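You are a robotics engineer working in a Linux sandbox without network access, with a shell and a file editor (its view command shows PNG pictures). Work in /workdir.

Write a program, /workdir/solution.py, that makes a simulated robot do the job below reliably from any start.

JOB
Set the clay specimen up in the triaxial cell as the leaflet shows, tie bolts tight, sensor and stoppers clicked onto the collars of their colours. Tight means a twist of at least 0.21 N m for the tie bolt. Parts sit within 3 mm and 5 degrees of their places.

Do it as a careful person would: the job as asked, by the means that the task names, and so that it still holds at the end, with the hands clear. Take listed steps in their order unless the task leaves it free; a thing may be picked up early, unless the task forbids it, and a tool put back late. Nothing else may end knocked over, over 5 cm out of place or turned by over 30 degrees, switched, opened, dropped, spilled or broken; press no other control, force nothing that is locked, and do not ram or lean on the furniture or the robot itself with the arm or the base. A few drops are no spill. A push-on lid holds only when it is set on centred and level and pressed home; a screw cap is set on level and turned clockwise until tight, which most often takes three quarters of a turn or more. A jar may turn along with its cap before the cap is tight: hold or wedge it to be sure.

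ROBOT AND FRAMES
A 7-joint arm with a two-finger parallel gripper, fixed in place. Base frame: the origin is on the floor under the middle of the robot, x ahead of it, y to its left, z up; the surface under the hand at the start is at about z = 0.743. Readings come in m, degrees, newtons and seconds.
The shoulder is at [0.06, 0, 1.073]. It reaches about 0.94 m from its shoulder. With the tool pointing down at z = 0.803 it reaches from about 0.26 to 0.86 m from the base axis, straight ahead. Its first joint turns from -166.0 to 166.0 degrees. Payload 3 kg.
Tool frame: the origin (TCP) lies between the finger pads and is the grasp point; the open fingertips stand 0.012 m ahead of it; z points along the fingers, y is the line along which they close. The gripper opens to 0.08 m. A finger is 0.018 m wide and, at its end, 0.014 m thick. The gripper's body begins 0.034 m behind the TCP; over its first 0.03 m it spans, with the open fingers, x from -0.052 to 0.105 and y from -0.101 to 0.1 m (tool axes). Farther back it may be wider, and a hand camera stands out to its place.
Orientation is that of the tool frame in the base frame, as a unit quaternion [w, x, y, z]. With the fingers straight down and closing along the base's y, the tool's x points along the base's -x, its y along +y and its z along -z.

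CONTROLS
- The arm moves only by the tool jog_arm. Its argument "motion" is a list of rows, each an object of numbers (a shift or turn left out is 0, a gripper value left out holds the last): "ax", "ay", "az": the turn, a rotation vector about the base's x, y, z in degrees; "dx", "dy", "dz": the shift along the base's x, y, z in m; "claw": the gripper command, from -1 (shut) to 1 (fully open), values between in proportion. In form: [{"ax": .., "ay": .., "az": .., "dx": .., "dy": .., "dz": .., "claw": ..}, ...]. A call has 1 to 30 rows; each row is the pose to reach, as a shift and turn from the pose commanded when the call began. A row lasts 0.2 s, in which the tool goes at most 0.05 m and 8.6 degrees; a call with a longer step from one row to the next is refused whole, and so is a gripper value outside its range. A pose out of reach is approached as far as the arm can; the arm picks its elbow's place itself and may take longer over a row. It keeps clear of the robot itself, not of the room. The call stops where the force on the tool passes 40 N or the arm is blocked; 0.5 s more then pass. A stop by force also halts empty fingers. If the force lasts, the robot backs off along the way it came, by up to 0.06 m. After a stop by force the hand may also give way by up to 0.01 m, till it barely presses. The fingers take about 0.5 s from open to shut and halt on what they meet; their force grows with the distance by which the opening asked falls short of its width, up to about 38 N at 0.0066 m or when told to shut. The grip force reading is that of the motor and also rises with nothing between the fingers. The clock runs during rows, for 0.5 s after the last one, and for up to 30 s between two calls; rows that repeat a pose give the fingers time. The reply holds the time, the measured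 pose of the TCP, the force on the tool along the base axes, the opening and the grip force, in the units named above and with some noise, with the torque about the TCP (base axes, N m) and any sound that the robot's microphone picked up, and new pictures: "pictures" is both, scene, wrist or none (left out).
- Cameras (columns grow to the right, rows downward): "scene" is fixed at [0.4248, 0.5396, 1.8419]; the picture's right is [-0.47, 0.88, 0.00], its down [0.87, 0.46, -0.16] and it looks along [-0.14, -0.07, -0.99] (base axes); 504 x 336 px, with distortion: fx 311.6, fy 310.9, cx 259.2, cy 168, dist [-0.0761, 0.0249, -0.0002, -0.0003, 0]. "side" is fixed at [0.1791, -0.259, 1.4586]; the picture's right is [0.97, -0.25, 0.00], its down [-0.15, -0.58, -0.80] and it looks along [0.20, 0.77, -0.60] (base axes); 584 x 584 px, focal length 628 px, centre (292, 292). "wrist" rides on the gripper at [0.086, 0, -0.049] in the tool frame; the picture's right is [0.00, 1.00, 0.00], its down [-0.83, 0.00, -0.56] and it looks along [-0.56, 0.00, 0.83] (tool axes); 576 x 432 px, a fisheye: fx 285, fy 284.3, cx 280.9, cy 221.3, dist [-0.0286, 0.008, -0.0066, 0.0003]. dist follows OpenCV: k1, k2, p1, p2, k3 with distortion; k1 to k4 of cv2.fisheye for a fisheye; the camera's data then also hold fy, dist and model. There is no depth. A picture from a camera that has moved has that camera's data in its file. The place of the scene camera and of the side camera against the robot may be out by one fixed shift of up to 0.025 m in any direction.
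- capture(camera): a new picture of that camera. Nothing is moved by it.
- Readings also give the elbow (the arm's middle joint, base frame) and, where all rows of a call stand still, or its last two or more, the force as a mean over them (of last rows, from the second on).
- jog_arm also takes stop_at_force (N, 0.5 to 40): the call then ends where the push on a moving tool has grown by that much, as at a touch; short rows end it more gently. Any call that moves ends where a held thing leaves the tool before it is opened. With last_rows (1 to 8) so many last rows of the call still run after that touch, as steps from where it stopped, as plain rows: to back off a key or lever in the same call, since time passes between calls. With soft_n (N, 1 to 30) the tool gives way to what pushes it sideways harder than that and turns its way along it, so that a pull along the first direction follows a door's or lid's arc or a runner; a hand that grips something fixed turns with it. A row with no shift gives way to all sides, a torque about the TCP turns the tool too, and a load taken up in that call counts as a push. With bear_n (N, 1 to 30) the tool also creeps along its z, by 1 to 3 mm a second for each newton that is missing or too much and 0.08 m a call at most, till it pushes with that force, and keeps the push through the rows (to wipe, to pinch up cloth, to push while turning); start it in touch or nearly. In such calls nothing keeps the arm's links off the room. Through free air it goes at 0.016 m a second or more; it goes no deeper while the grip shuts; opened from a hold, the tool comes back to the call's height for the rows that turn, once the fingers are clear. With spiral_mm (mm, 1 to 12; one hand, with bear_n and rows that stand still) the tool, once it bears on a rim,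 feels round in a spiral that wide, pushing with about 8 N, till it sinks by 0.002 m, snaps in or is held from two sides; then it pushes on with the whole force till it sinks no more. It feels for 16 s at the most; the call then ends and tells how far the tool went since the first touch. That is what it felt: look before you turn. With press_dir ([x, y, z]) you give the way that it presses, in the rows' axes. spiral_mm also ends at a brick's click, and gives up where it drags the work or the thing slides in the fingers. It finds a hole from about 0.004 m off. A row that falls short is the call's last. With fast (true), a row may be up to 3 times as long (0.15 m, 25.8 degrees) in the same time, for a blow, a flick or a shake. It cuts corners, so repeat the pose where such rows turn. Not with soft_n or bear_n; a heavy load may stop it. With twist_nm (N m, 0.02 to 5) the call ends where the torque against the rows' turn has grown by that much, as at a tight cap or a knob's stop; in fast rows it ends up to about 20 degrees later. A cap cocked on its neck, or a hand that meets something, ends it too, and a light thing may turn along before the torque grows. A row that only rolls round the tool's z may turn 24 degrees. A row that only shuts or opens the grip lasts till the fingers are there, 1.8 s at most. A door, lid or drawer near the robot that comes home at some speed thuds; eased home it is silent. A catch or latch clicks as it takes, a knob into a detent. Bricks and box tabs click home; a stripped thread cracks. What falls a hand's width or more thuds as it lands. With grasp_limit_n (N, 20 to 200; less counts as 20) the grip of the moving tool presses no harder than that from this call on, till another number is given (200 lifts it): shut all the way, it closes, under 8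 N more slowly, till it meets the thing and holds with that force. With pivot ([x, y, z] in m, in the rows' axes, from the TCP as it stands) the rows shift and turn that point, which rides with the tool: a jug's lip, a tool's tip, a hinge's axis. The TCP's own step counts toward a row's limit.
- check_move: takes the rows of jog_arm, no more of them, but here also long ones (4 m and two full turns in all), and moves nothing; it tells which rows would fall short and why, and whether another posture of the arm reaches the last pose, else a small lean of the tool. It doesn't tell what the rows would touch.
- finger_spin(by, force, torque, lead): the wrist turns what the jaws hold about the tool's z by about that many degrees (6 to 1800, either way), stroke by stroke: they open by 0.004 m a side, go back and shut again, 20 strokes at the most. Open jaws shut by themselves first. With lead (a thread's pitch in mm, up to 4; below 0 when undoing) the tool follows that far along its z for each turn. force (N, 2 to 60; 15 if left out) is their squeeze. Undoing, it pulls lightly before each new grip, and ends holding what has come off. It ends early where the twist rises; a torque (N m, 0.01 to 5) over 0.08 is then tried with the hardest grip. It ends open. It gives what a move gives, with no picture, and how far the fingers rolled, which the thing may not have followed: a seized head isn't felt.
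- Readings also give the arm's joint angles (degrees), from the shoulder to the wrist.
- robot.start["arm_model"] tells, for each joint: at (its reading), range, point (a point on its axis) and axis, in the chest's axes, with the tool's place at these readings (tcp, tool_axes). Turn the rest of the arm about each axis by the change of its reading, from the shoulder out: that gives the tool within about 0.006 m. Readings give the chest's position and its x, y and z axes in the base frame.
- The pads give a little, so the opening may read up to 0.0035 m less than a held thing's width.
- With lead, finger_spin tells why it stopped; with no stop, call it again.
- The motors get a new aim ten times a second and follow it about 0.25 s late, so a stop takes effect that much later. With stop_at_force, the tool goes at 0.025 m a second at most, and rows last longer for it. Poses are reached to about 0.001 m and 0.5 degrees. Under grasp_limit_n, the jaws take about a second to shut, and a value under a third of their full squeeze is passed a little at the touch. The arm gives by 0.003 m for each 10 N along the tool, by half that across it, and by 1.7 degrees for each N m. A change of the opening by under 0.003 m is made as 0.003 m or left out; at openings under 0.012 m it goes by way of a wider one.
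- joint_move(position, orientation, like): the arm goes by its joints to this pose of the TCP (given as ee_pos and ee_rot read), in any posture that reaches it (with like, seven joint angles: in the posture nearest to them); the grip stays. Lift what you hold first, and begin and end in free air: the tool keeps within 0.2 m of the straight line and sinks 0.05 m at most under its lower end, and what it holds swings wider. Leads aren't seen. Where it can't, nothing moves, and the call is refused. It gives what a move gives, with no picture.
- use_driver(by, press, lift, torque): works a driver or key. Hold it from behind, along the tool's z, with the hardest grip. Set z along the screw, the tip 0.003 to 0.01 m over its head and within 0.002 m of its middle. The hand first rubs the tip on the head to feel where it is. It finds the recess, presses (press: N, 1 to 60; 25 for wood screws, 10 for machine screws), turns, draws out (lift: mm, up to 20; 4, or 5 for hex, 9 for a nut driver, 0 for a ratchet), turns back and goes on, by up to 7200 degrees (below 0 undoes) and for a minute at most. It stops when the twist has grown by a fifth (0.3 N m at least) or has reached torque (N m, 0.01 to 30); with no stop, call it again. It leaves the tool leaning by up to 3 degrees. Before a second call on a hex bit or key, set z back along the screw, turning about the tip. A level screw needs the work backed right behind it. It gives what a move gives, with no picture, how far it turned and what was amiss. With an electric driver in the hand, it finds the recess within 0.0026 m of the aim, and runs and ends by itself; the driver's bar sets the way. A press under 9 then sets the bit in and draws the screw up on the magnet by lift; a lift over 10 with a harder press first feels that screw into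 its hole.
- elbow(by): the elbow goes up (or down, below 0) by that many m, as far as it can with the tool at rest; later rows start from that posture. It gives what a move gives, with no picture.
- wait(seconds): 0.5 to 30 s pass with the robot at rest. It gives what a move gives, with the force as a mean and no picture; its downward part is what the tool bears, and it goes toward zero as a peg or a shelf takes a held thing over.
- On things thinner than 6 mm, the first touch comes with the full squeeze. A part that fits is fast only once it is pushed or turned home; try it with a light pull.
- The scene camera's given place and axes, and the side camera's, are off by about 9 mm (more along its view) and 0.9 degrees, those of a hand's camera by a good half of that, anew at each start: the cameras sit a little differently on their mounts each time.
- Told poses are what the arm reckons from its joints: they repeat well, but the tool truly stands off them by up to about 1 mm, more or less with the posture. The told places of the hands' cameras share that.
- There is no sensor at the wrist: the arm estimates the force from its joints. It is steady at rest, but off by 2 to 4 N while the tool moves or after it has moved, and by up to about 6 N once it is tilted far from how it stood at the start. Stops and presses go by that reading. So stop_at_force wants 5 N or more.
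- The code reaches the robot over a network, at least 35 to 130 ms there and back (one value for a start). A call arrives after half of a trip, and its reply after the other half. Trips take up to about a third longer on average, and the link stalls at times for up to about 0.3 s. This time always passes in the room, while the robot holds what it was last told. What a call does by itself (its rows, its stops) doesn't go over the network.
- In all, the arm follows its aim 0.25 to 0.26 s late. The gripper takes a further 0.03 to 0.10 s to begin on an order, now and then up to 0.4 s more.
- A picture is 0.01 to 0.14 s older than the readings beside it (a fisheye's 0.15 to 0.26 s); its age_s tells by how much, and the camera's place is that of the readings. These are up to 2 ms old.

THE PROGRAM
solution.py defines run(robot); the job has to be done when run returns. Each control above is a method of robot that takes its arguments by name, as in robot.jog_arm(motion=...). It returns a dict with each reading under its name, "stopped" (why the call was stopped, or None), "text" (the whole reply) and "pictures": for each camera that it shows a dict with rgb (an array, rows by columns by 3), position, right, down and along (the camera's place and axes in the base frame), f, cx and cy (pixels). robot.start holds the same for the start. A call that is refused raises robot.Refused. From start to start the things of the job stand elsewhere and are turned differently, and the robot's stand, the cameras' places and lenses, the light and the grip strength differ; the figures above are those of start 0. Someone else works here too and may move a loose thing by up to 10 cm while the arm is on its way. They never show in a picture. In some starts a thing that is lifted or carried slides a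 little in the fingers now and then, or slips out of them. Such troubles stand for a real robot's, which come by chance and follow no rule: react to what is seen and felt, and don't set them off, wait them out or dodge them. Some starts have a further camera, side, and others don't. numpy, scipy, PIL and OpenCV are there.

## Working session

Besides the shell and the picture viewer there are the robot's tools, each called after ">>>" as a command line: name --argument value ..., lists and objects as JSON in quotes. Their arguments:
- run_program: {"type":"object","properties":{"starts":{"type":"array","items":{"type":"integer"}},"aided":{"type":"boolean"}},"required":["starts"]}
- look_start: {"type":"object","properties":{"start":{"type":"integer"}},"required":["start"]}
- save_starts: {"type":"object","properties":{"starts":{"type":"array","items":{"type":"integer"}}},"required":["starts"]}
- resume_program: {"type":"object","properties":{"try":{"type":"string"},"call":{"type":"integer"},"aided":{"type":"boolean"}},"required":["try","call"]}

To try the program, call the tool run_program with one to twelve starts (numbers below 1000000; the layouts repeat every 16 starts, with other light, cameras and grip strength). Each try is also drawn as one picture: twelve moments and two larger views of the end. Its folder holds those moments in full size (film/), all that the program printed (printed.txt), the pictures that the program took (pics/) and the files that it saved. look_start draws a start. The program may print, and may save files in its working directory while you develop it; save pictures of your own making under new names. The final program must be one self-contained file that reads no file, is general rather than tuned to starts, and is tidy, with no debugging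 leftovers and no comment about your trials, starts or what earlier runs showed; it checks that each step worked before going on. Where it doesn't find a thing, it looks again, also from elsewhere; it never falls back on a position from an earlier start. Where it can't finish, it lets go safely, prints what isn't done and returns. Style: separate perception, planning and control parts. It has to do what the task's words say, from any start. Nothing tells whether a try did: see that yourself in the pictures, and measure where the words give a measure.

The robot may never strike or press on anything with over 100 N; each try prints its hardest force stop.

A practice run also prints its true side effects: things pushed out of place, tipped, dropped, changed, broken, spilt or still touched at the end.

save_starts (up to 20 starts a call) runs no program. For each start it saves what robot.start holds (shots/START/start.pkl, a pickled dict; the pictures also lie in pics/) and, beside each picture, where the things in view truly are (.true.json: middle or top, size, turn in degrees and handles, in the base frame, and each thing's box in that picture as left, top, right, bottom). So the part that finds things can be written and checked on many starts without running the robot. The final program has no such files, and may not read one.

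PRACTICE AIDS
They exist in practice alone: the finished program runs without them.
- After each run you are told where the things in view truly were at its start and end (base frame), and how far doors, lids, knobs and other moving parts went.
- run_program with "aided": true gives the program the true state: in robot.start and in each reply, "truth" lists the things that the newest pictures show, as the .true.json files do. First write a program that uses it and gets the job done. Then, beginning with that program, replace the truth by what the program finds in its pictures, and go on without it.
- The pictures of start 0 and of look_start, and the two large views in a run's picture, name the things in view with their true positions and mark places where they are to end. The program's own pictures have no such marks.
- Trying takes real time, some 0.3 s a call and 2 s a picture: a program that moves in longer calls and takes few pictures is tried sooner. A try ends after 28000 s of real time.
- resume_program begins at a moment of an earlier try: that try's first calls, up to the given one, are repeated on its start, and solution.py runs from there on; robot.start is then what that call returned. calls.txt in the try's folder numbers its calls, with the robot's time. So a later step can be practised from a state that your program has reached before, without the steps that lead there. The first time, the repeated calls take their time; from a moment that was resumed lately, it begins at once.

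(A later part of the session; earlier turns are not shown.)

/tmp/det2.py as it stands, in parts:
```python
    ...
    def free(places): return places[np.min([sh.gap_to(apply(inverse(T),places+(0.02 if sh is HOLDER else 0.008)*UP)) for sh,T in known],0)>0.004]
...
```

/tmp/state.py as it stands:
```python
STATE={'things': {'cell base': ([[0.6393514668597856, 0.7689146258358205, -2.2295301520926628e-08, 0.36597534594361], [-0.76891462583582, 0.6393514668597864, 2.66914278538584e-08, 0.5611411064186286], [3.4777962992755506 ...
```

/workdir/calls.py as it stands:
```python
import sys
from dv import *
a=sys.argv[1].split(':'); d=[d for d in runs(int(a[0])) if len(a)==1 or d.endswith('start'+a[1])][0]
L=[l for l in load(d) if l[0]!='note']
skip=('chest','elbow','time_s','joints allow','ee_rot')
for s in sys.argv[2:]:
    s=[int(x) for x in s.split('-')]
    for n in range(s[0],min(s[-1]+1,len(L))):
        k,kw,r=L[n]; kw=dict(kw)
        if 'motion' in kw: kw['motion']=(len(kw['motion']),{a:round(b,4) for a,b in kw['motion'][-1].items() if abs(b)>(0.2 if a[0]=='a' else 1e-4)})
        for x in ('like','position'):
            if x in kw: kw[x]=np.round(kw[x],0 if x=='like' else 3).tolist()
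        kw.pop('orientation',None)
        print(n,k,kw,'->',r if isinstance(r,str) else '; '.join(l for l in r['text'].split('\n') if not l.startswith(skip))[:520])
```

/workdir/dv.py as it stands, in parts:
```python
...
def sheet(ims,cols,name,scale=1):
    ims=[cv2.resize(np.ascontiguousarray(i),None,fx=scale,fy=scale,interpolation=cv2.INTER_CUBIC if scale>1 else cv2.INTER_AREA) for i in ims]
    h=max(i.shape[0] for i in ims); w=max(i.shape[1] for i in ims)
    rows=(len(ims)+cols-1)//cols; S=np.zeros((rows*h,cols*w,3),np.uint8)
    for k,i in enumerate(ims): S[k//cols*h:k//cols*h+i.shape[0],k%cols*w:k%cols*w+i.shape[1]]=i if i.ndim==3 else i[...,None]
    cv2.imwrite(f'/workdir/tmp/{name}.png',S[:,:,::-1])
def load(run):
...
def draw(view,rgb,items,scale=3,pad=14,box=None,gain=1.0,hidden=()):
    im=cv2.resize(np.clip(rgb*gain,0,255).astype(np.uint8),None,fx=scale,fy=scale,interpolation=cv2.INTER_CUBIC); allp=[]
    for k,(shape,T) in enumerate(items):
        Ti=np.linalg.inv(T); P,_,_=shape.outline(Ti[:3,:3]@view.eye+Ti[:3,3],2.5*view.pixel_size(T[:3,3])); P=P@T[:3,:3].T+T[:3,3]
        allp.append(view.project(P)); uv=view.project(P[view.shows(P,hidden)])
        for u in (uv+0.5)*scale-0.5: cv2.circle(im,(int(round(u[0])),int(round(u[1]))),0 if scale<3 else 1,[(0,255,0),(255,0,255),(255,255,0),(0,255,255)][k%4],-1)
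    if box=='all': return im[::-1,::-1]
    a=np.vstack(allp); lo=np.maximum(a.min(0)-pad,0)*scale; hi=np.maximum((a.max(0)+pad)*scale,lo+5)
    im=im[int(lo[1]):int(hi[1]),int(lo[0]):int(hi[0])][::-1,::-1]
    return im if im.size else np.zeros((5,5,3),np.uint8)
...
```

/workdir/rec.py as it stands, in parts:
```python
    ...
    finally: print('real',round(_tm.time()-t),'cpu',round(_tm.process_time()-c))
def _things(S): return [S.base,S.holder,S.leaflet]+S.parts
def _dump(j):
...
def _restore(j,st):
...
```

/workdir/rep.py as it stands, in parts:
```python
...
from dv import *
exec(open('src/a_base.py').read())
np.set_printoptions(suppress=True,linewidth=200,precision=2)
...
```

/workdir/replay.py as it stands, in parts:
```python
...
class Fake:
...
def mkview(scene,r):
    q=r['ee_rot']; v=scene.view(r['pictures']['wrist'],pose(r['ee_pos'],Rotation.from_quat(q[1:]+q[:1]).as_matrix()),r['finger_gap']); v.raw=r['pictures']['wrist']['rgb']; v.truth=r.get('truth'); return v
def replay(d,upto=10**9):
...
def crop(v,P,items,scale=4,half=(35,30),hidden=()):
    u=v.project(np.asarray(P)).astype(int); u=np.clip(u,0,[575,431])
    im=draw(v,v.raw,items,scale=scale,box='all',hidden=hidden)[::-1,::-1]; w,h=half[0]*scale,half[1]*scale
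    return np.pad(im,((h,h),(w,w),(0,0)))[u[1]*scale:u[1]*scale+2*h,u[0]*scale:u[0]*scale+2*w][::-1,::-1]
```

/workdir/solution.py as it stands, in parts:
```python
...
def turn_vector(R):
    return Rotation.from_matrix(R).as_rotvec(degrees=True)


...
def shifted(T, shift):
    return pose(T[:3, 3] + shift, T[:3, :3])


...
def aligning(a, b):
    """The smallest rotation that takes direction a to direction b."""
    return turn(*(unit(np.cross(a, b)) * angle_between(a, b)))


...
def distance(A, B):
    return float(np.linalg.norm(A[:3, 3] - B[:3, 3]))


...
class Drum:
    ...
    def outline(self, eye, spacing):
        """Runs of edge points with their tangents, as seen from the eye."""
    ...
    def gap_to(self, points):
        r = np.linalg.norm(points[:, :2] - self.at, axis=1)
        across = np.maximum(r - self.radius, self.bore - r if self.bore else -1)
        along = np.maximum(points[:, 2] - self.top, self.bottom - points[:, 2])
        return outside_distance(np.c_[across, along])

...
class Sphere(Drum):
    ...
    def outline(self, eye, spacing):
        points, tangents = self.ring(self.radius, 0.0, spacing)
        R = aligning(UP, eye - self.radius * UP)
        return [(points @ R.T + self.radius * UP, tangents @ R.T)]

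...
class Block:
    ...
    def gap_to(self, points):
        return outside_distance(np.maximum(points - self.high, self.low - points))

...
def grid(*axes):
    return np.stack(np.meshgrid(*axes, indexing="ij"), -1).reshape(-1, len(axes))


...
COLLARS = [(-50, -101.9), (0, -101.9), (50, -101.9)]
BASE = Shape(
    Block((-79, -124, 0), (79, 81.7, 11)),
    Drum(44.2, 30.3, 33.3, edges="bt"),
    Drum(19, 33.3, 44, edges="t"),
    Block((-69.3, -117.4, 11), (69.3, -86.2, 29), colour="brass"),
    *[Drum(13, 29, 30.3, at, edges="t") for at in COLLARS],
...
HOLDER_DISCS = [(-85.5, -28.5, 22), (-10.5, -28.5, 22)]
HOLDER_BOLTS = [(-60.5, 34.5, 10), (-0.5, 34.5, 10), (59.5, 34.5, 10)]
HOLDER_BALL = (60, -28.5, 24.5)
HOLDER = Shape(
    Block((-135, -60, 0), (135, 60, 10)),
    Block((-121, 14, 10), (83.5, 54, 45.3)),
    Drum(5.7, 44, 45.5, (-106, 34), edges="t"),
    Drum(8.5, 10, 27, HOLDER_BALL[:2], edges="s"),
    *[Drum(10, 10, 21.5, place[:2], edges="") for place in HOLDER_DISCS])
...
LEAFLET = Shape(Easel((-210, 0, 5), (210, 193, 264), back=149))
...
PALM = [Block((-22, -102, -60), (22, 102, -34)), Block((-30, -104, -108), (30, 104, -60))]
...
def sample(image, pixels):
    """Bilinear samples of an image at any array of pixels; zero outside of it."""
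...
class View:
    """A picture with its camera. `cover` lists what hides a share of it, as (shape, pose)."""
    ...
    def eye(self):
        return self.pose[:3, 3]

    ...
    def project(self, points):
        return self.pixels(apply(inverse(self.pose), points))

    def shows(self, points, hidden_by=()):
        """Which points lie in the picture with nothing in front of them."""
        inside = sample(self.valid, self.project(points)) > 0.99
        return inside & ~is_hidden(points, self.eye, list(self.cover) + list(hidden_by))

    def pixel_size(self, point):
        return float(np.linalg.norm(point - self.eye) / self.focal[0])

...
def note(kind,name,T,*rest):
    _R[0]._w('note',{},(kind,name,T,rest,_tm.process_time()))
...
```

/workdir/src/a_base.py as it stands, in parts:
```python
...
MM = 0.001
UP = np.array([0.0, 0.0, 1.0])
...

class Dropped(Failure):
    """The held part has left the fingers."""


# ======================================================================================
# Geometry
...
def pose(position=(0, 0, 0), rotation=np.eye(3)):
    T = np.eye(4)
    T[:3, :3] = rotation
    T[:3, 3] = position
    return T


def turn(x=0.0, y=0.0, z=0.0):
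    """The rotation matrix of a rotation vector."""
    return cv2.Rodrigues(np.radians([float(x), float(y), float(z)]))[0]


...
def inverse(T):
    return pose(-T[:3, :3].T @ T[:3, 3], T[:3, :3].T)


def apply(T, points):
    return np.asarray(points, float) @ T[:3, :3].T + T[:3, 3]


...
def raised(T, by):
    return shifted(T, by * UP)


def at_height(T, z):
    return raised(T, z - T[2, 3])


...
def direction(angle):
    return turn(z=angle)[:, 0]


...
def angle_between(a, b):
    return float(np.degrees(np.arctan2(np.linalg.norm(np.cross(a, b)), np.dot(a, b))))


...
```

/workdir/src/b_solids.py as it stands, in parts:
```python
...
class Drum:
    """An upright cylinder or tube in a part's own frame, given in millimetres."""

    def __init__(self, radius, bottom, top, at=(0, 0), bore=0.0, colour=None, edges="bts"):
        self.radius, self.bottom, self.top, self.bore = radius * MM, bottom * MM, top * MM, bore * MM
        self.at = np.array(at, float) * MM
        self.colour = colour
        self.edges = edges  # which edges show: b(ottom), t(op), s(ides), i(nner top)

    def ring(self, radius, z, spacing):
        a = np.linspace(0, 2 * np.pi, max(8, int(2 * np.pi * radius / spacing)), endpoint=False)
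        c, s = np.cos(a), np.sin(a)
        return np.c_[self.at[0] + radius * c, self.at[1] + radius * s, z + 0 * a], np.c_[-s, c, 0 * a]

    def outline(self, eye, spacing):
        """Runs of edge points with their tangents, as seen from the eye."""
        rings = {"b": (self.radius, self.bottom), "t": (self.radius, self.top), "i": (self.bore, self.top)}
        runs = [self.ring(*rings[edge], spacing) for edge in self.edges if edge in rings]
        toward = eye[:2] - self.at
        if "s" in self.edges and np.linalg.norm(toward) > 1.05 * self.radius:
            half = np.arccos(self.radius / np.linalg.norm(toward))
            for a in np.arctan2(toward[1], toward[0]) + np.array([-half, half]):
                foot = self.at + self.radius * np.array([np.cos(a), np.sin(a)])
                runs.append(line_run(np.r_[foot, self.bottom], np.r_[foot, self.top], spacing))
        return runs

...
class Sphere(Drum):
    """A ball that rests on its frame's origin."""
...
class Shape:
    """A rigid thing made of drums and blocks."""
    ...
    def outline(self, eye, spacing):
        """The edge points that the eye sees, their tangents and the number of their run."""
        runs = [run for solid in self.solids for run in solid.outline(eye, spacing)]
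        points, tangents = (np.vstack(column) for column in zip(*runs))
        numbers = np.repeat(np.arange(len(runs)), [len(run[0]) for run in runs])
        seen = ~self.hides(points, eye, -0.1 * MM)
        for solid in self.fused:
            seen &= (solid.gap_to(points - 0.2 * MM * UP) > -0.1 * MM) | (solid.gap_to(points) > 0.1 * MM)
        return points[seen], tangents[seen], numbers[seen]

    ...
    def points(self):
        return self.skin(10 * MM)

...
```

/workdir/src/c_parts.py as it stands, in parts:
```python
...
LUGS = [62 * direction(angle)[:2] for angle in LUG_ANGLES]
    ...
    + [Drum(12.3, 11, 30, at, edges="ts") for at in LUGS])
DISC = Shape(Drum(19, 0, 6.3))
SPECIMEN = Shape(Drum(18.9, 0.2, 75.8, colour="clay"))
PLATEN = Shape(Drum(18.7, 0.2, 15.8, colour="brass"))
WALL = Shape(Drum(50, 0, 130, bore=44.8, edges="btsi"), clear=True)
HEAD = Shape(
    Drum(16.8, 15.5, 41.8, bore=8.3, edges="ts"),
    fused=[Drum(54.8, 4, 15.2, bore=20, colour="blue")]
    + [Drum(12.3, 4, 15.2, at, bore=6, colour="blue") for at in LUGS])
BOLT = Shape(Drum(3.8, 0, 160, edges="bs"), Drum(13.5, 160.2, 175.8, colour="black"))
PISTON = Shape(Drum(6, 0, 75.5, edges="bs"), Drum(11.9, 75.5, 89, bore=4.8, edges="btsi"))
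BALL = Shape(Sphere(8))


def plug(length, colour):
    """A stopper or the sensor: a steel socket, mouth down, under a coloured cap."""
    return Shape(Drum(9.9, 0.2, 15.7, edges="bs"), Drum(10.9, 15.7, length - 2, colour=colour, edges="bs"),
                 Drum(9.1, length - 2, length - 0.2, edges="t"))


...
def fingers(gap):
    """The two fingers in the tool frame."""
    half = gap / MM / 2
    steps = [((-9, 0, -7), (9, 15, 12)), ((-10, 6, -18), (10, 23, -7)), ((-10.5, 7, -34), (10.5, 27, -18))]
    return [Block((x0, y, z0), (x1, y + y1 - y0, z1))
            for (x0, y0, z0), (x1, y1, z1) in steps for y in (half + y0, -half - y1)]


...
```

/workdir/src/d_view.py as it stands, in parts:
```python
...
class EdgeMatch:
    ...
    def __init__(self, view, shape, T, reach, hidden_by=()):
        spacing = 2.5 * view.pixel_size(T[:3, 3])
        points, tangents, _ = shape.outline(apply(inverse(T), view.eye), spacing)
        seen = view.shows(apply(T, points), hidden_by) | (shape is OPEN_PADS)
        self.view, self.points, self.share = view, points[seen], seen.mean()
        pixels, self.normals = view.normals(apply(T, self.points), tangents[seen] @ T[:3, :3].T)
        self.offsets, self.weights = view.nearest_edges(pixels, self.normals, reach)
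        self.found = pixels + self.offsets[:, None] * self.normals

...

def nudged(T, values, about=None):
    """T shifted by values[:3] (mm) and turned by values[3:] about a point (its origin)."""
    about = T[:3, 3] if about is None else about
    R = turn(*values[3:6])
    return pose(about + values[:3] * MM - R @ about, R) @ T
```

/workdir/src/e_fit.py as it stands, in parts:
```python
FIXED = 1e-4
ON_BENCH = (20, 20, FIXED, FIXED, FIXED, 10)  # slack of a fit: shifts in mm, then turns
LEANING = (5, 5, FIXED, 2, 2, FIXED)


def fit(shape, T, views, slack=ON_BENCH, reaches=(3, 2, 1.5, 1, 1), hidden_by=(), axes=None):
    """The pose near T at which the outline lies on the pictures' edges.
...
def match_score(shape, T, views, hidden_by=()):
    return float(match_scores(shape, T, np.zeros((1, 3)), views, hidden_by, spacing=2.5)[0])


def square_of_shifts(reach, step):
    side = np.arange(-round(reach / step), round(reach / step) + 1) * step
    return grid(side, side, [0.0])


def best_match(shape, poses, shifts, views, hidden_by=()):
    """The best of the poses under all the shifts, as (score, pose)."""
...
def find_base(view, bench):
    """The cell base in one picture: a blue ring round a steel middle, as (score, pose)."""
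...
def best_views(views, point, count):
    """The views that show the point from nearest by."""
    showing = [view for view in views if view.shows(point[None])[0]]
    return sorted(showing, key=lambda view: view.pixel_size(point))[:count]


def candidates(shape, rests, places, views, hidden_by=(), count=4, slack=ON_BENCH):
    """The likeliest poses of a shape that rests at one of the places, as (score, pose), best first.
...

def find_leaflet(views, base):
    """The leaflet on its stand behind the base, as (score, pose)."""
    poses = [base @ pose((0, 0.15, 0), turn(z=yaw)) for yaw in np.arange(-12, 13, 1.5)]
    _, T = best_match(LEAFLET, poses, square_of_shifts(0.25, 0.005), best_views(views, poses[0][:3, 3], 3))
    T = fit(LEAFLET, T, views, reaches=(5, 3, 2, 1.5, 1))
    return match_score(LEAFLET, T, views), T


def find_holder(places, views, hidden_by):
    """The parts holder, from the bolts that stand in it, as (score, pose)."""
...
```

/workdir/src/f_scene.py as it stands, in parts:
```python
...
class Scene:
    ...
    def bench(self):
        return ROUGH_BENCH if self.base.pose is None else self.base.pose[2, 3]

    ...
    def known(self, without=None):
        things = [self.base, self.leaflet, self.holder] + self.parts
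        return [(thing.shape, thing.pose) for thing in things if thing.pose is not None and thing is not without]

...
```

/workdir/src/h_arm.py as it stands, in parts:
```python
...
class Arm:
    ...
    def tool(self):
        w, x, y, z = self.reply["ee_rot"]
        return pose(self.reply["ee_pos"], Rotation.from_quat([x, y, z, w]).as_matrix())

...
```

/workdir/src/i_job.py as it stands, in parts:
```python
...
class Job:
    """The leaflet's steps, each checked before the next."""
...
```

View /workdir/tmp/a.png

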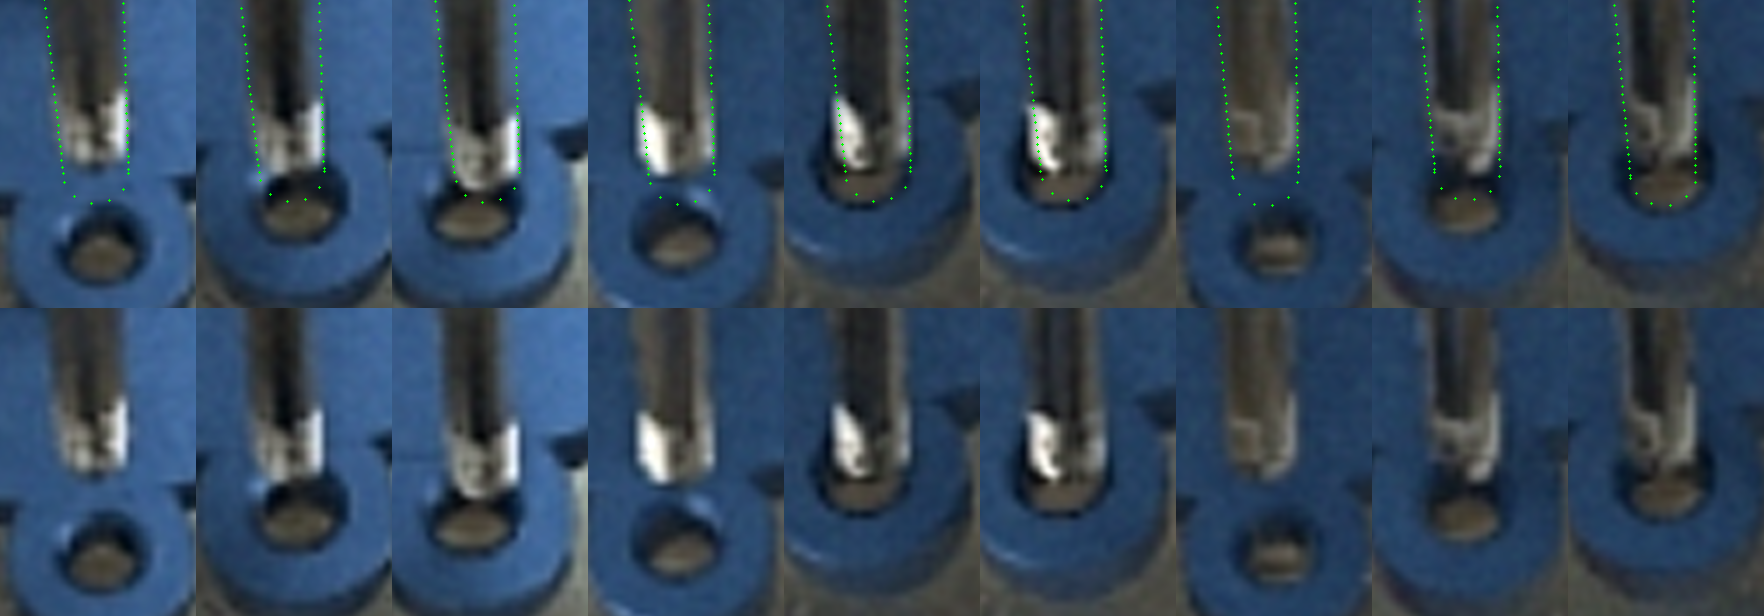

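```bash
cd /workdir && python3 - <<'E'
import re
p='src/b_solids.py'; s=open(p).read()
s=s.replace('''colour=None, edges="bts"):
        self.radius''','''colour=None, edges="bts", weight=1):
        self.radius''')
s=s.replace('''i(nner top)
''','''i(nner top)
        self.weight = weight  # how many times its rings count in a fit
''')
s=s.replace("runs = [self.ring(*rings[edge], spacing) for","runs = [self.ring(*rings[edge], spacing / self.weight) for")
s=s.replace('''        """The edge points that the eye sees, their tangents and the number of their run."""''','''        """The edge points that the eye sees, and their tangents."""''')
s=s.replace('''        numbers = np.repeat(np.arange(len(runs)), [len(run[0]) for run in runs])
''','').replace("return points[seen], tangents[seen], numbers[seen]","return points[seen], tangents[seen]")
open(p,'w').write(s)
for p in ('src/d_view.py','src/e_fit.py'):
    s=open(p).read().replace("points, tangents, _ = shape.outline","points, tangents = shape.outline"); open(p,'w').write(s)
s=open('dv.py').read().replace("P,_,_=shape","P,_=shape"); open('dv.py','w').write(s)
p='src/c_parts.py'; s=open(p).read()
s=s.replace('''BOLT = Shape(Drum(3.8, 0, 160, edges="bs"), Drum(13.5, 160.2, 175.8, colour="black"))''','''BOLT = Shape(
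    Drum(3.8, 1, 21, edges="bts", weight=8),
    Drum(3.7, 21, 152.6, edges="s"),
    Drum(8.5, 152.6, 160.4, edges="b"),
    Drum(13.8, 160.4, 175, colour="black", edges="bs"),
    Drum(13.3, 175, 175.9, edges="t"))''')
open(p,'w').write(s)
E
cat > /tmp/ld.py <<'E'
exec(open('/workdir/replay.py').read())
src=open('/workdir/rec.py').read(); exec(src[src.index('def _things'):])
def split(LL):
    L=[]; N={}
    for l in LL:
        if l[0]=='note': N.setdefault(len(L)-1,[]).append(l[2])
        else: L.append(l)
    return L,N
MID={'porous disc':3.15,'clay specimen':38,'top platen':8,'cell wall':65,'cell head':21,'tie bolt':88,'loading piston':44.5,'steel ball':8,'blue stopper':19,'red stopper':19,'pressure sensor':26}
def terr(name,T,truth):
    tn=next(k for k in MID if k in name); c=apply(T,[0,0,MID[tn]*MM]); xs=[x for x in truth if x['name']==tn]
    if not xs: return np.full(3,np.nan)
    x=min(xs,key=lambda x:np.linalg.norm(c-x['centre'])); tc=np.array(x['centre'])
    if tn=='cell head': tc=tc-0.0095*direction(x['yaw']+90)
    return (c-tc)/MM
E
cat > /tmp/t3.py <<'E'
exec(open('/tmp/ld.py').read()); exec(open('/tmp/state.py').read())
np.set_printoptions(precision=1)
ims=[]
for run in (12,15):
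  LL=load(run); L,N=split(LL)
  if run==12: j=Job(Fake(LL,0)); P=_restore(j,STATE); S=j.scene
  last=None
  for c,ns in N.items():
    for n in ns:
      if n[0]=='in hand':
        part=P[n[1]]; v=mkview(S,L[c][2]); T0=n[3][1]
        if last!=n[1]: g=inverse(v.tool)@raised(T0,0.0011); print(); print(n[1][:12],end=' '); k=0
        last=n[1]; T0=v.tool@g; k+=1
        if k>3: continue
        pads=v.tool@pose(part.depth*MM*UP)
        A=fit(part.shape,T0,[v],(3,.3,.05,2 if part.rim else .5,2,2),(5,3,2,1.5,1,1),axes=pads)
        B=fit(part.shape,A,[v],(3,.3,3,2 if part.rim else .5,5,2),(3,2,1.5,1,1),axes=pads)
        h=lambda T:apply(inverse(v.tool)@T,[0,0,0])/MM
        print('| %s %.2f %s %.1f %.2f'%(terr(n[1],A,v.truth)@v.tool[:3,:3],match_score(part.shape,A,[v]),(h(B)-h(A))[[0,2]],angle_between(A[:3,2],B[:3,2]),match_score(part.shape,B,[v])),end=' ')
        if 'bolt' in n[1]: ims.append(crop(v,apply(A,[0,0,.008]),[(BOLT,A)],7,(14,22)))
sheet(ims,9,'a')
E
python3 /tmp/t3.py
```

```text
lower porous | [ 0.4 -0.5  0.3] 0.56 [-3.3  2.4] 3.1 0.63 | [ 0.7  0.2 -0.4] 0.64 [-2.2  1.5] 2.7 0.70 | [-0.2 -0.2  0.2] 0.65 [ 0.5 -0.5] 0.3 0.66 
clay specime | [ 0.1  0.2 -0.2] 0.83 [-0.3  0.8] 0.6 0.87 | [ 0.3 -0.3  0.1] 0.80 [-0.2  0.7] 0.6 0.84 | [ 0.6  0.4 -0.1] 0.79 [-0.2  0.7] 0.6 0.83 
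upper porous | [ 0.7 -0.1  0.1] 0.59 [-1.5  1.1] 0.6 0.61 | [ 1.1  0.3 -0.5] 0.65 [-1.6  1.1] 0.7 0.67 | [ 0.9 -0.3 -0.2] 0.65 [-1.6  1.1] 0.7 0.67 
top platen | [ 1.4  0.4 -0.2] 0.88 [-0.6  0.5] 0.2 0.89 | [ 1.3  0.1 -0.3] 0.86 [-0.6  0.4] 0.2 0.87 | [ 1.3 -0.  -0. ] 0.87 [-0.6  0.4] 0.2 0.87 
cell wall | [-0.7  0.8 -0.3] 0.29 [-0.1  1. ] 0.3 0.32 | [ 0.3  0.2 -0.6] 0.28 [-0.  1.] 0.3 0.32 | [0.2 0.3 0. ] 0.30 [0.1 1. ] 0.4 0.33 
cell head | [ 0.8  0.5 -0.7] 0.71 [0.2 1.2] 1.3 0.82 | [ 0.1  0.9 -1. ] 0.73 [0.2 1.1] 1.3 0.82 | [ 0.6  0.7 -0.9] 0.70 [0.2 1.2] 1.3 0.83 
tie bolt 1 | [ 0.1 -0.2 -0.1] 0.53 [-0.4  1.4] 0.5 0.55 | [ 0.3  0.6 -0.5] 0.50 [-0.4  1.4] 0.5 0.51 | [ 0.3 -0.3  0.1] 0.50 [-0.5  1.4] 0.4 0.51 
tie bolt 2 | [ 0.4 -0.2  0.1] 0.48 [-0.8  1.4] 0.3 0.50 | [1.  0.1 0. ] 0.39 [-0.4  1.3] 0.4 0.40 | [ 0.4  0.3 -0.6] 0.43 [-0.4  1.5] 0.6 0.45 
tie bolt 3 | [ 0.5  0.5 -0.5] 0.55 [-0.4  1.4] 0.5 0.57 | [0.5 0.4 0.1] 0.51 [-0.4  1.3] 0.4 0.53 | [0.4 0.7 0.3] 0.49 [-0.1  0.6] 0.3 0.49 
loading pist | [ 0.8  0.5 -0.4] 0.81 [-0.4  0.9] 0.6 0.81 | [1.3 0.5 0. ] 0.77 [-0.5  0.9] 0.5 0.77 | [1.1 0.5 0.2] 0.77 [-0.4  0.9] 0.5 0.77 
steel ball | [ 1.7 -0.4 -0.9] 0.48 [-2.   1.1] 0.8 0.53 | [ 1.  -0.8 -0.3] 0.30 [-2.2  1.7] 0.9 0.40 | [ 1.4 -0.  -0.6] 0.36 [-2.2  1.7] 0.9 0.49 
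steel ball | [ 2. -0. -0.] 0.60 [-1.9  1.3] 0.8 0.63 | [ 1.6  0.1 -0.4] 0.79 [-1.5  1.1] 0.6 0.79 | [ 1.3 -0.1 -0.5] 0.66 [-1.8  1.2] 0.7 0.70 
blue stopper | [ 0.5  0.1 -0. ] 0.70 [-0.4  0.2] 0.7 0.70 | [0.2 0.1 0.5] 0.85 [ 0.1 -0.1] 0.1 0.85 | [ 1.2 -0.2  0.1] 0.85 [ 0.1 -0.1] 0.2 0.85 
```

View /workdir/tmp/a.png

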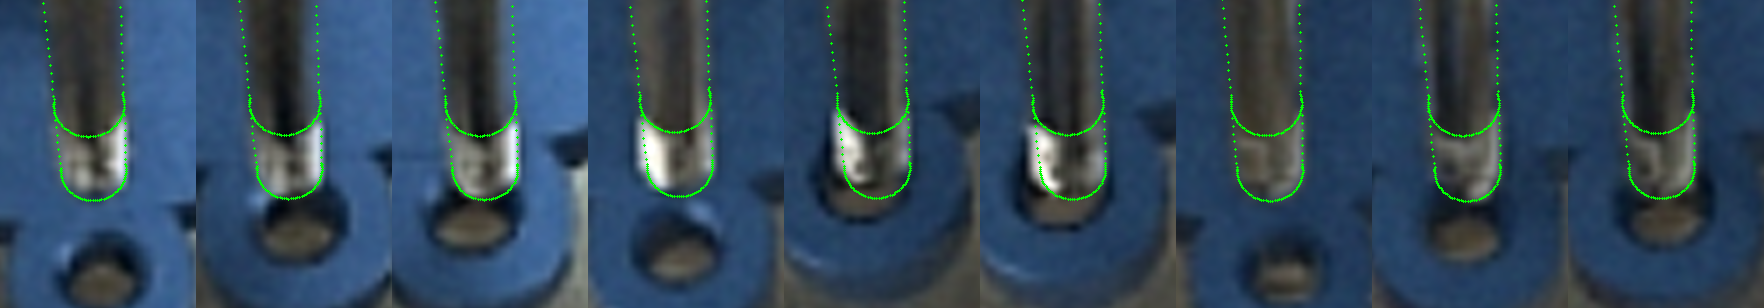

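```bash
cd /workdir && cat > /tmp/t4.py <<'E'
exec(open('/tmp/ld.py').read()); exec(open('/tmp/state.py').read())
ims=[]
LL=load(12); L,N=split(LL); j=Job(Fake(LL,0)); P=_restore(j,STATE); S=j.scene; last=None
for c,ns in N.items():
    for n in ns:
      if n[0]=='in hand' and ('disc' in n[1] or 'ball' in n[1]):
        part=P[n[1]]; v=mkview(S,L[c][2]); T0=n[3][1]
        if last!=n[1]: g=inverse(v.tool)@raised(T0,0.0005); k=0
        last=n[1]; T0=v.tool@g; k+=1
        if k not in(1,3): continue
        pads=v.tool@pose(part.depth*MM*UP)
        A=fit(part.shape,T0,[v],(3,.3,.05,2 if part.rim else .5,2,2),(5,3,2,1.5,1,1),axes=pads)
        ims.append(crop(v,apply(A,[0,0,.004]),[(part.shape,A)],4,(70,45)))
sheet(ims,3,'a')
E
python3 /tmp/t4.py
```

```text
(no output)
```

View /workdir/tmp/a.png

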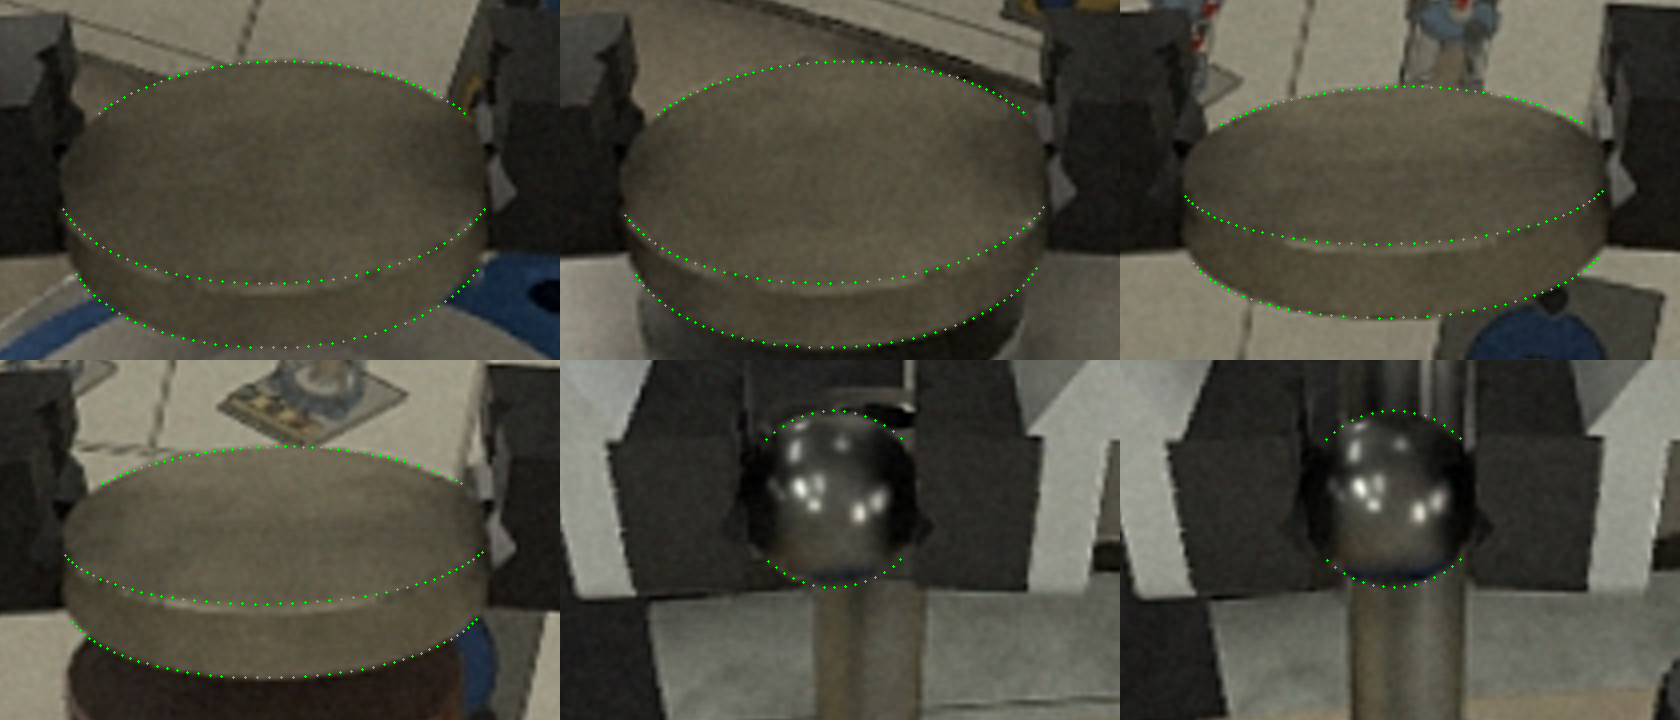

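```bash
cd /workdir && git add -A src >/dev/null; python3 - <<'E'
p='src/c_parts.py'; s=open(p).read()
s=s.replace("DISC = Shape(Drum(19, 0, 6.3))","DISC = Shape(Drum(18.8, 0.2, 6))").replace("Sphere(8)","Sphere(7.9)")
open(p,'w').write(s)
p='src/a_base.py'; s=open(p).read()
s=s.replace('''class Dropped(Failure):
    """The held part has left the fingers."""


''','')
s=s.replace('''def at_height(T, z):''','''def turned_about(T, point, R):
    return pose(point - R @ point, R) @ T


def at_height(T, z):''')
open(p,'w').write(s)
p='src/e_fit.py'; s=open(p).read()
s=s.replace('''def nudged(T, values, about=None):
    """T shifted by values[:3] (mm) and turned by values[3:] about a point (its origin)."""
    about = T[:3, 3] if about is None else about
    R = turn(*values[3:6])
    return pose(about + values[:3] * MM - R @ about, R) @ T
''','''def nudged(T, values):
    """T shifted by values[:3] (mm) and turned about its origin by values[3:6]."""
    return pose(T[:3, 3] + values[:3] * MM, turn(*values[3:6]) @ T[:3, :3])
''')
s=s.replace('''LEANING = (5, 5, FIXED, 2, 2, FIXED)
''','''LEANING = (5, 5, FIXED, 2, 2, FIXED)
ANY_WAY = (5, 5, 5, 3, 3, 10)
''')
open(p,'w').write(s)
E
cat > src/c_things.py <<'E'
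@dataclass(eq=False)
class Thing:
    """Something on the bench. Its pose is None while it is not known."""

    name: str
    shape: Shape
    pose: np.ndarray = field(default=None, init=False)
    last_seen: np.ndarray = field(default=None, init=False)  # its pose before it was lost
    carrier: "Thing" = field(default=None, init=False)  # what it sits in, if not the bench
    sure = 0.4  # the least match score at which it counts as seen


@dataclass(eq=False)
class Part(Thing):
    """A part of the cell, and how it is handled. Sizes in millimetres, along its own axis."""

    length: float
    width: float  # between the fingers
    hold: float  # where the fingers take it
    seat: tuple  # its place in the cell base's frame
    rise: float = 12  # how far over its seat it is free
    stiff: float = 0  # the last stretch of its way, which takes a firm push
    depth: float = 3  # how far ahead of the TCP the held point lies
    rim: float = 0  # how far from the axis it is held
    squeeze: float = 200  # N
    turns: tuple = tuple(range(0, 360, 15))  # the turns about the axis at which it fits
    reversible: bool = False
    rolls: bool = False  # it may lie on its side
    sure: float = 0.4
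    seated: bool = field(default=False, init=False)


THREAD = 7.4 * MM  # how far a tie bolt is screwed in from its seat
THREAD_PITCH = 1.25  # mm


def cell_parts():
    """The parts by their kind, in the leaflet's order."""
    def disc(name, height):
        return Part(name, DISC, 6.3, 38, 3.2, (0, 0, height), depth=9.6, reversible=True)

    def push_fit(name, length, colour, hold):
        return Part(name, plug(length, colour), length, 22, hold, None, rise=22, stiff=9, rolls=True, sure=0.35)

    return {
        "stack": [
            disc("lower porous disc", 44),
            Part("clay specimen", SPECIMEN, 76, 38, 60, (0, 0, 50.3), squeeze=20, reversible=True, rolls=True),
            disc("upper porous disc", 126.3),
            Part("top platen", PLATEN, 16, 38, 9, (0, 0, 132.6), depth=6, reversible=True)],
        "wall": [Part("cell wall", WALL, 130, 5, 118, (0, 0, 30), rise=132, rim=47.4, reversible=True, rolls=True,
                      sure=0.2)],
        "head": [Part("cell head", HEAD, 42, 34, 31, (0, 0, 156), turns=(0, 120, 240))],
        "bolts": [Part(f"tie bolt {number}", BOLT, 176, 28, 168.5, (*lug, 26), rise=154, depth=6, rolls=True, sure=0.3)
                  for number, lug in enumerate(LUGS, 1)],
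        "piston": [Part("loading piston", PISTON, 89, 24, 82, (0, 0, 148.6), rise=57, stiff=45, rolls=True, sure=0.35)],
        "ball": [Part("steel ball", BALL, 16, 16, 8, (0, 0, 236), depth=8, sure=0.25)],
        "plugs": [push_fit("blue stopper", 38, "blue", 27), push_fit("pressure sensor", 52, "black", 34),
                  push_fit("red stopper", 38, "red", 27)],
    }


E
python3 calls.py 15 1-40 | cut -c1-420 | grep -i -E "stop|heard" | head; python3 - <<'E'
import sys; sys.path.insert(0,'/workdir')
from dv import *
for k,kw,r in load(15):
    if isinstance(r,dict) and (r.get('stopped') or r.get('heard')): print(k,r.get('stopped'),repr(r.get('heard')))
for k,kw,r in load(12):
    if isinstance(r,dict) and (r.get('heard')): print(k,r.get('stopped'),repr(r.get('heard')))
print([r['stopped'] for k,kw,r in load(12) if isinstance(r,dict) and r.get('stopped')][0])
E
```

```text
3 jog_arm {'motion': (17, {'dz': -0.0323}), 'stop_at_force': 20} -> ee_pos: [0.3665, 0.5607, 0.9787]; ft_force: [-0.9, 1.2, 12.6]; wrist_torque: [0.12, -0.18, 0.17]; finger_gap: 0.0232; gripper_force: 37.7; joint angles: [56.8, 20.9, 5.0, 104.3, -2.2, 54.9, -53.7]
12 jog_arm {'motion': (2, {'dx': -0.0014, 'dy': 0.0005, 'dz': -0.0402}), 'stop_at_force': 10} -> ee_pos: [0.6674, 0.3396, 0.7817]; ft_force: [-1.8, 0.4, 1.4]; wrist_torque: [0.13, -0.24, 0.02]; finger_gap: 0.0284; gripper_force: 0.1; joint angles: [28.4, 48.5, 0.9, 89.7, -1.1, 41.9, -30.1]
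25 jog_arm {'motion': (7, {'dx': -0.0006, 'dy': -0.0002, 'dz': -0.0098, 'ay': -0.2356}), 'stop_at_force': 8} -> ee_pos: [0.3663, 0.5609, 0.9982]; ft_force: [-0.5, 0.2, 2.1]; wrist_torque: [0.11, -0.11, 0.03]; finger_gap: 0.0142; gripper_force: 38.3; joint angles: [60.3, 19.5, 1.1, 103.2, 0.1, 57.2, -47.2]; stopped in row 7: the force on the tool changed by as much as was asked; the commanded pose now lies on the row'
36 jog_arm {'motion': (2, {'dx': 0.0009, 'dy': 0.0004, 'dz': -0.0398, 'az': -1.1954}), 'stop_at_force': 10} -> ee_pos: [0.217, 0.4453, 0.7592]; ft_force: [-0.6, 0.1, 1.3]; wrist_torque: [0.26, 0.25, -0.1]; finger_gap: 0.0342; gripper_force: 0.2; joint angles: [81.2, 33.5, 2.4, 126.9, -63.2, 56.2, -22.9]
jog_arm stopped in row 7: the force on the tool changed by as much as was asked; the commanded pose now lies on the row's line, as far along as the tool got None
jog_arm None 'snap'
jog_arm None 'thud'
stopped in row 10: the force on the tool changed by as much as was asked; the commanded pose now lies on the row's line, as far along as the tool gotbash: git: command not found
```

```bash
cd /workdir && mkdir -p old/v1 && cp runs/012_start0/solution.py old/v1/ && cp src/* old/v1/ && cat > src/f_scene.py <<'E'
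ROUGH_BENCH = 0.743  # as the task gives it
REACH = 0.95
LIKELY = 0.65  # the share of a sure match score that will do where a thing is expected
SEAT_SLACK = 2.3 * MM, 3.5


def rests(part, lying):
    """The poses in which a part can rest over a place."""
    if lying:
        body = next((solid for solid in part.shape.solids if solid.colour), part.shape.solids[-1])
        foot = part.shape.solids[0]
        lean = np.degrees(np.arctan2(body.radius - foot.radius, body.bottom)) if body.bottom > 0.05 else 0.0
        return [pose(body.radius * UP, turn(z=yaw) @ turn(y=90 - lean)) @ pose(-(body.bottom + body.top) / 2 * UP)
                for yaw in np.arange(0, 360, 20 if part.length < 60 else 5)]
    return [pose(rotation=turn(z=yaw)) for yaw in (range(0, 120, 8) if part.shape is HEAD else [0])]


def held_point(part, T):
    return apply(T, part.hold * MM * UP)


def squared_up(part, grip):
    """The grip after the flat pads have centred the part between them."""
    axis, point = grip[:3, 2], held_point(part, grip)
    grip = turned_about(grip, point, aligning(axis, axis * (1, 0, 1)))
    return shifted(grip, (0, np.sign(point[1]) * part.rim * MM - point[1], 0))


class Scene:
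    """What the pictures tell about the things on the bench."""

    def __init__(self, tool, wrist_picture):
        self.kinds = cell_parts()
        self.parts = [part for kind in self.kinds.values() for part in kind]
        self.base, self.holder = Thing("cell base", BASE), Thing("parts holder", HOLDER)
        self.leaflet = Thing("leaflet", LEAFLET)
        self.things = [self.base, self.leaflet, self.holder] + self.parts
        self.held = self.grip = None  # the part in the fingers, and its pose in the tool's frame
        self.bench = ROUGH_BENCH
        self.spots = []  # where parts have stood, so that the bench surely goes on there
        self.told_mounts = [inverse(tool) @ View(wrist_picture).told]
        self.correction = np.eye(4)

    # ---- what is known

    @property
    def lost(self):
        return [thing for thing in self.things if thing.pose is None and thing is not self.held]

    @property
    def floor(self):
        """The height under which the hand must not go: it stays over whatever is lost."""
        return self.bench + max([thing.shape.points[:, 2].max() for thing in self.lost], default=0.0)

    @property
    def told_mount(self):
        mounts = np.array(self.told_mounts)
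        return pose(mounts[:, :3, 3].mean(0), Rotation.from_matrix(mounts[:, :3, :3]).mean().as_matrix())

    @property
    def mount(self):
        return self.told_mount @ self.correction

    def known(self, without=None):
        return [(thing.shape, thing.pose) for thing in self.things if thing.pose is not None and thing is not without]

    def seats(self, part):
        return [self.base.pose @ pose(MM * np.array(part.seat), turn(z=angle)) for angle in part.turns]

    def lift(self, part):
        """How far a part has to go straight up to come free."""
        if part.carrier is self.base:
            return part.rise * MM
        return 0.048 if part.carrier is self.holder and part.shape is BOLT else 0.015

    def gaps(self, points):
        return np.min([shape.gap_to(apply(inverse(T), points)) for shape, T in self.known()], axis=0)

    def move(self, thing, T):
        """Gives a thing a new pose, and takes along what it carries."""
        old = thing.last_seen if thing.pose is None else thing.pose
        for part in self.parts:
            if part.carrier is thing:
                part.pose = T @ inverse(old) @ part.pose
        thing.pose = T

    def lose(self, thing):
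        thing.last_seen, thing.pose, thing.carrier = thing.pose, None, None
        if thing in self.parts:
            thing.seated = False

    def take(self, part, tool):
        self.held, self.grip = part, squared_up(part, inverse(tool) @ part.pose)
        self.lose(part)

    def release(self, T, carrier=None):
        self.held.pose, self.held.carrier = T, carrier
        self.held = self.grip = None

    def view(self, picture, tool, gap):
        view = View(picture)
        self.told_mounts.append(inverse(tool) @ view.told)
        view.pose = view.told @ self.correction
        view.tool = view.told @ inverse(self.told_mount)
        view.cover = [(Shape(*fingers(gap), *PALM), view.tool)]
        return view

    # ---- searching

    def calibrate(self, views):
        """Finds the base, the bench's height and how the camera sits; tells whether they fit."""
        base, correction = self.base.pose, self.correction
        if base is None:
            _, base = max((find_base(view, self.bench) for view in views[:2]), key=lambda result: result[0])
            correction, base = calibrate(views, base, correction, (10, 8, 6, 5, 4, 3, 2, 2, 1.5, 1))
            correction, base = calibrate(views, base, correction, (10, 8, 6), self.told_mount)
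        correction, base = calibrate(views, base, correction, (4, 3, 2, 1.5, 1, 1), self.told_mount)
        note("cal", "cell base", base, match_score(BASE, base, views))
        if match_score(BASE, base, views) < self.base.sure:
            return False
        for thing in self.things:
            if thing.pose is not None:
                thing.pose = raised(thing.pose, base[2, 3] - self.bench)
        self.correction, self.base.pose, self.bench = correction, base, base[2, 3]
        return True

    def places(self, centre, radius):
        """Free places round a centre, on the bench or on the boards that lie on it."""
        places = np.r_[centre[:2], self.bench] + square_of_shifts(radius, 4 * MM)
        local = apply(inverse(self.base.pose), places)
        places = places[(np.linalg.norm(places[:, :2] - centre[:2], axis=1) < radius)
                        & (np.linalg.norm(places[:, :2], axis=1) < REACH) & (np.abs(local[:, 1]) < 0.36)]
        places[self.gaps(places + 6 * MM * UP) < 0, 2] += 10.5 * MM
        return places[self.gaps(places + 6 * MM * UP) > 3 * MM]

    def search(self, views, radius):
        """Looks for each lost thing within the radius of its last place, or else of the base."""
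        for thing in self.lost:
            if thing not in self.parts:
                self.search_fixture(thing, views, radius)
        if all(thing in self.parts for thing in self.lost):
            for part in sorted(self.lost, key=lambda part: (part.shape is not HEAD, -part.sure)):
                self.search_part(part, views, radius)

    def search_fixture(self, thing, views, radius):
        """Looks for the base, the leaflet or the holder."""
        if thing.last_seen is not None:
            score, T = find_moved(thing.shape, thing.last_seen, views)
        elif thing is self.leaflet:
            score, T = find_leaflet(views, self.base.pose)
        else:
            places = self.places(self.base.pose[:3, 3], radius)
            score, T = find_holder(places[places[:, 2] < self.bench + MM], views, self.known())
        note("search", thing.name, T, score)
        if score > thing.sure:
            self.move(thing, T)
            if thing is self.holder and thing.last_seen is None:
                self.read_holder(views)

    def read_holder(self, views):
        """Notes which parts sit in the holder."""
        parts = [part for part in self.parts if part.shape in (DISC, BOLT, BALL)]
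        for part, place in zip(parts, HOLDER_DISCS + HOLDER_BOLTS + [HOLDER_BALL]):
            part.pose, part.carrier = self.holder.pose @ pose(MM * np.array(place)), self.holder
        for part in parts:
            if part.shape is not BALL and not self.confirm(part, best_views(views, part.pose[:3, 3], 4)):
                self.lose(part)

    def search_part(self, part, views, radius):
        centre = (self.base.pose if part.last_seen is None else part.last_seen)[:3, 3]
        places, found = self.places(centre, radius), [(0.0, None)]
        mostly_lies = part in self.kinds["plugs"]
        for lying in (mostly_lies, not mostly_lies)[:1 + part.rolls]:
            if found[0][0] < part.sure or part.last_seen is not None:
                found += candidates(part.shape, rests(part, lying), places, views, self.known())
                found.sort(key=lambda result: -result[0])
        score, T = found[0]
        note("search", part.name, T, score, found[1:2] and found[1][0])
        if score > part.sure:
            part.pose = T
            self.spots.append(T[:2, 3])

    def read_collars(self, views):
        """Gives each stopper and the sensor the collar of its colour as its seat."""
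        ring = np.array([9.5 * direction(angle) for angle in range(0, 360, 30)])

        def likeness(part, collar):
            points = apply(self.base.pose, MM * (ring + (*collar, 30.3)))
            return sum(sample(view.colours[part.shape.solids[1].colour], view.project(points)).mean()
                       for view in best_views(views, points[0], 4))

        plugs = self.kinds["plugs"]
        for part, collar in zip(plugs, max(itertools.permutations(COLLARS),
                                           key=lambda order: sum(map(likeness, plugs, order)))):
            part.seat = (*collar, 31.5)

    # ---- close looks

    def missing(self, view):
        """The things that the view would show plainly at their places, but does not."""
        gone = []
        for thing in self.things:
            if thing.pose is None or thing.carrier is self.base or thing.shape is BALL:
                continue
            others = self.known(thing)
            points, _ = thing.shape.outline(apply(inverse(thing.pose), view.eye), 3 * MM)
            if view.pixel_size(thing.pose[:3, 3]) < 1.6 * MM and view.shows(apply(thing.pose, points), others).mean() > 0.6:
                score, _ = best_match(thing.shape, [thing.pose], square_of_shifts(3 * MM, 0.75 * MM), [view], others)
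                note("watch", thing.name, None, score)
                if score < 0.4 * thing.sure:
                    gone.append(thing)
        return gone

    def confirm(self, part, views, reach=6 * MM):
        """Measures a part anew near where it is taken to be, and tells whether it is there."""
        others = self.known(part)
        _, T = best_match(part.shape, [part.pose], square_of_shifts(reach, MM), views, others)
        slack = LEANING if part.shape is BOLT and part.carrier else (20, 20, 0.1, FIXED, FIXED, 10)
        T = fit(part.shape, T, views, slack, hidden_by=others)
        score = match_score(part.shape, T, views[-1:] if reach < 3 * MM else views, others)
        note("confirm", part.name, T, score)
        if score > LIKELY * part.sure:
            part.pose = T
        return score > LIKELY * part.sure

    def follow_base(self, views, least_shift=0.0):
        """Measures the base anew, in case it has been nudged."""
        others = self.known(self.base)
        T = fit(BASE, self.base.pose, views, reaches=(5, 3, 2, 1.5, 1, 1), hidden_by=others)
        note("base", "cell base", T, match_score(BASE, T, views, others), self.base.pose)
        if match_score(BASE, T, views, others) > self.base.sure and distance(T, self.base.pose) > least_shift:
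            self.move(self.base, T)

    def check_seat(self, part, views):
        """Measures a part that was left on its seat, and notes whether it sits there."""
        others, point = self.known(part), held_point(part, part.pose)
        side = np.arange(-4, 5) * 1.5 * MM
        _, T = best_match(part.shape, [part.pose], grid(side, side, side[3:]), views, others)
        T = fit(part.shape, T, views, ANY_WAY, hidden_by=others, axes=pose(point))
        off = np.linalg.norm(held_point(part, T) - point), np.linalg.norm(turn_vector(T[:3, :3] @ part.pose[:3, :3].T))
        note("seat", part.name, T, match_score(part.shape, T, views, others), ((held_point(part, T) - point) / MM).round(1), off[1])
        part.seated = bool(np.less(off, SEAT_SLACK).all())
        if match_score(part.shape, T, views, others) < LIKELY * part.sure:
            self.lose(part)
        elif not part.seated:
            part.pose = T

    def gauge_bolt(self, bolt, view):
        """How far a tie bolt has gone into its thread."""
        others, seat = self.known(bolt), self.seats(bolt)[0]
        _, T = best_match(BOLT, [seat], grid([0.0], [0.0], np.arange(-10, 6, 0.5) * MM), [view], others)
        T = fit(BOLT, T, [view], (0.1, 0.1, 5, FIXED, FIXED, FIXED), hidden_by=others)
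        note("gauge", bolt.name, T, match_score(BOLT, T, [view], others), seat)
        bolt.pose = at_height(seat, T[2, 3])
        return seat[2, 3] - T[2, 3]

    def measure_grip(self, view):
        """Measures how the held part sits in the fingers, where it may have slid or swung."""
        part = self.held
        pads = view.tool @ pose(part.depth * MM * UP)
        step = np.degrees(0.6 * MM / part.shape.radius)

        def attempt(angles, shifts, sinking):
            poses = [turned_about(view.tool @ self.grip, pads[:3, 3], turn(*(angle * pads[:3, 1]))) for angle in angles]
            _, T = best_match(part.shape, poses, shifts @ pads[:3, :3].T, [view], self.known())
            T = fit(part.shape, T, [view], (3, 0.3, sinking, 2 if part.rim else 0.5, 2, 2), (5, 3, 2, 1.5, 1, 1),
                    self.known(), pads)
            return match_score(part.shape, T, [view], self.known()), T

        score, T = attempt(steps_about_zero(3, step), np.zeros((1, 3)), 0.06)
        slides = MM * grid(steps_about_zero(9, 1.5), [0], 6 + steps_about_zero(9, 1.5))
        slid_score, slid = attempt(steps_about_zero(45, 2 * step), slides, 3)
        note("in hand", part.name, T, score, view.tool @ self.grip, slid_score, slid)
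        self.grip = inverse(view.tool) @ (slid if slid_score > 1.2 * score + 0.03 else T)
        view.cover.append((part.shape, view.tool @ self.grip))


E
python3 - <<'E'
p='src/e_fit.py'; s=open(p).read()
s=s.replace('''def square_of_shifts(reach, step):
    side = np.arange(-round(reach / step), round(reach / step) + 1) * step
    return grid(side, side, [0.0])
''','''def steps_about_zero(reach, step):
    return np.arange(-round(reach / step), round(reach / step) + 1) * step


def square_of_shifts(reach, step):
    return grid(steps_about_zero(reach, step), steps_about_zero(reach, step), [0.0])
''')
s=s.replace('''def find_leaflet(views, base):''','''def find_moved(shape, before, views):
    """A large thing that has been shifted and turned a little, as (score, pose)."""
    poses = [before @ pose(rotation=turn(z=yaw)) for yaw in steps_about_zero(40, 2)]
    _, T = best_match(shape, poses, square_of_shifts(0.12, 0.003), best_views(views, before[:3, 3], 2) or views)
    T = fit(shape, T, views, reaches=(5, 3, 2, 1.5, 1))
    return match_score(shape, T, views), T


def find_leaflet(views, base):''')
open(p,'w').write(s)
E
tail -c 200 src/e_fit.py | cat -A | tail -4
```

```text
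        results.append((match_score(HOLDER, T, near, hidden_by), T))$
    return max(results, key=lambda result: result[0])$
$
$
```

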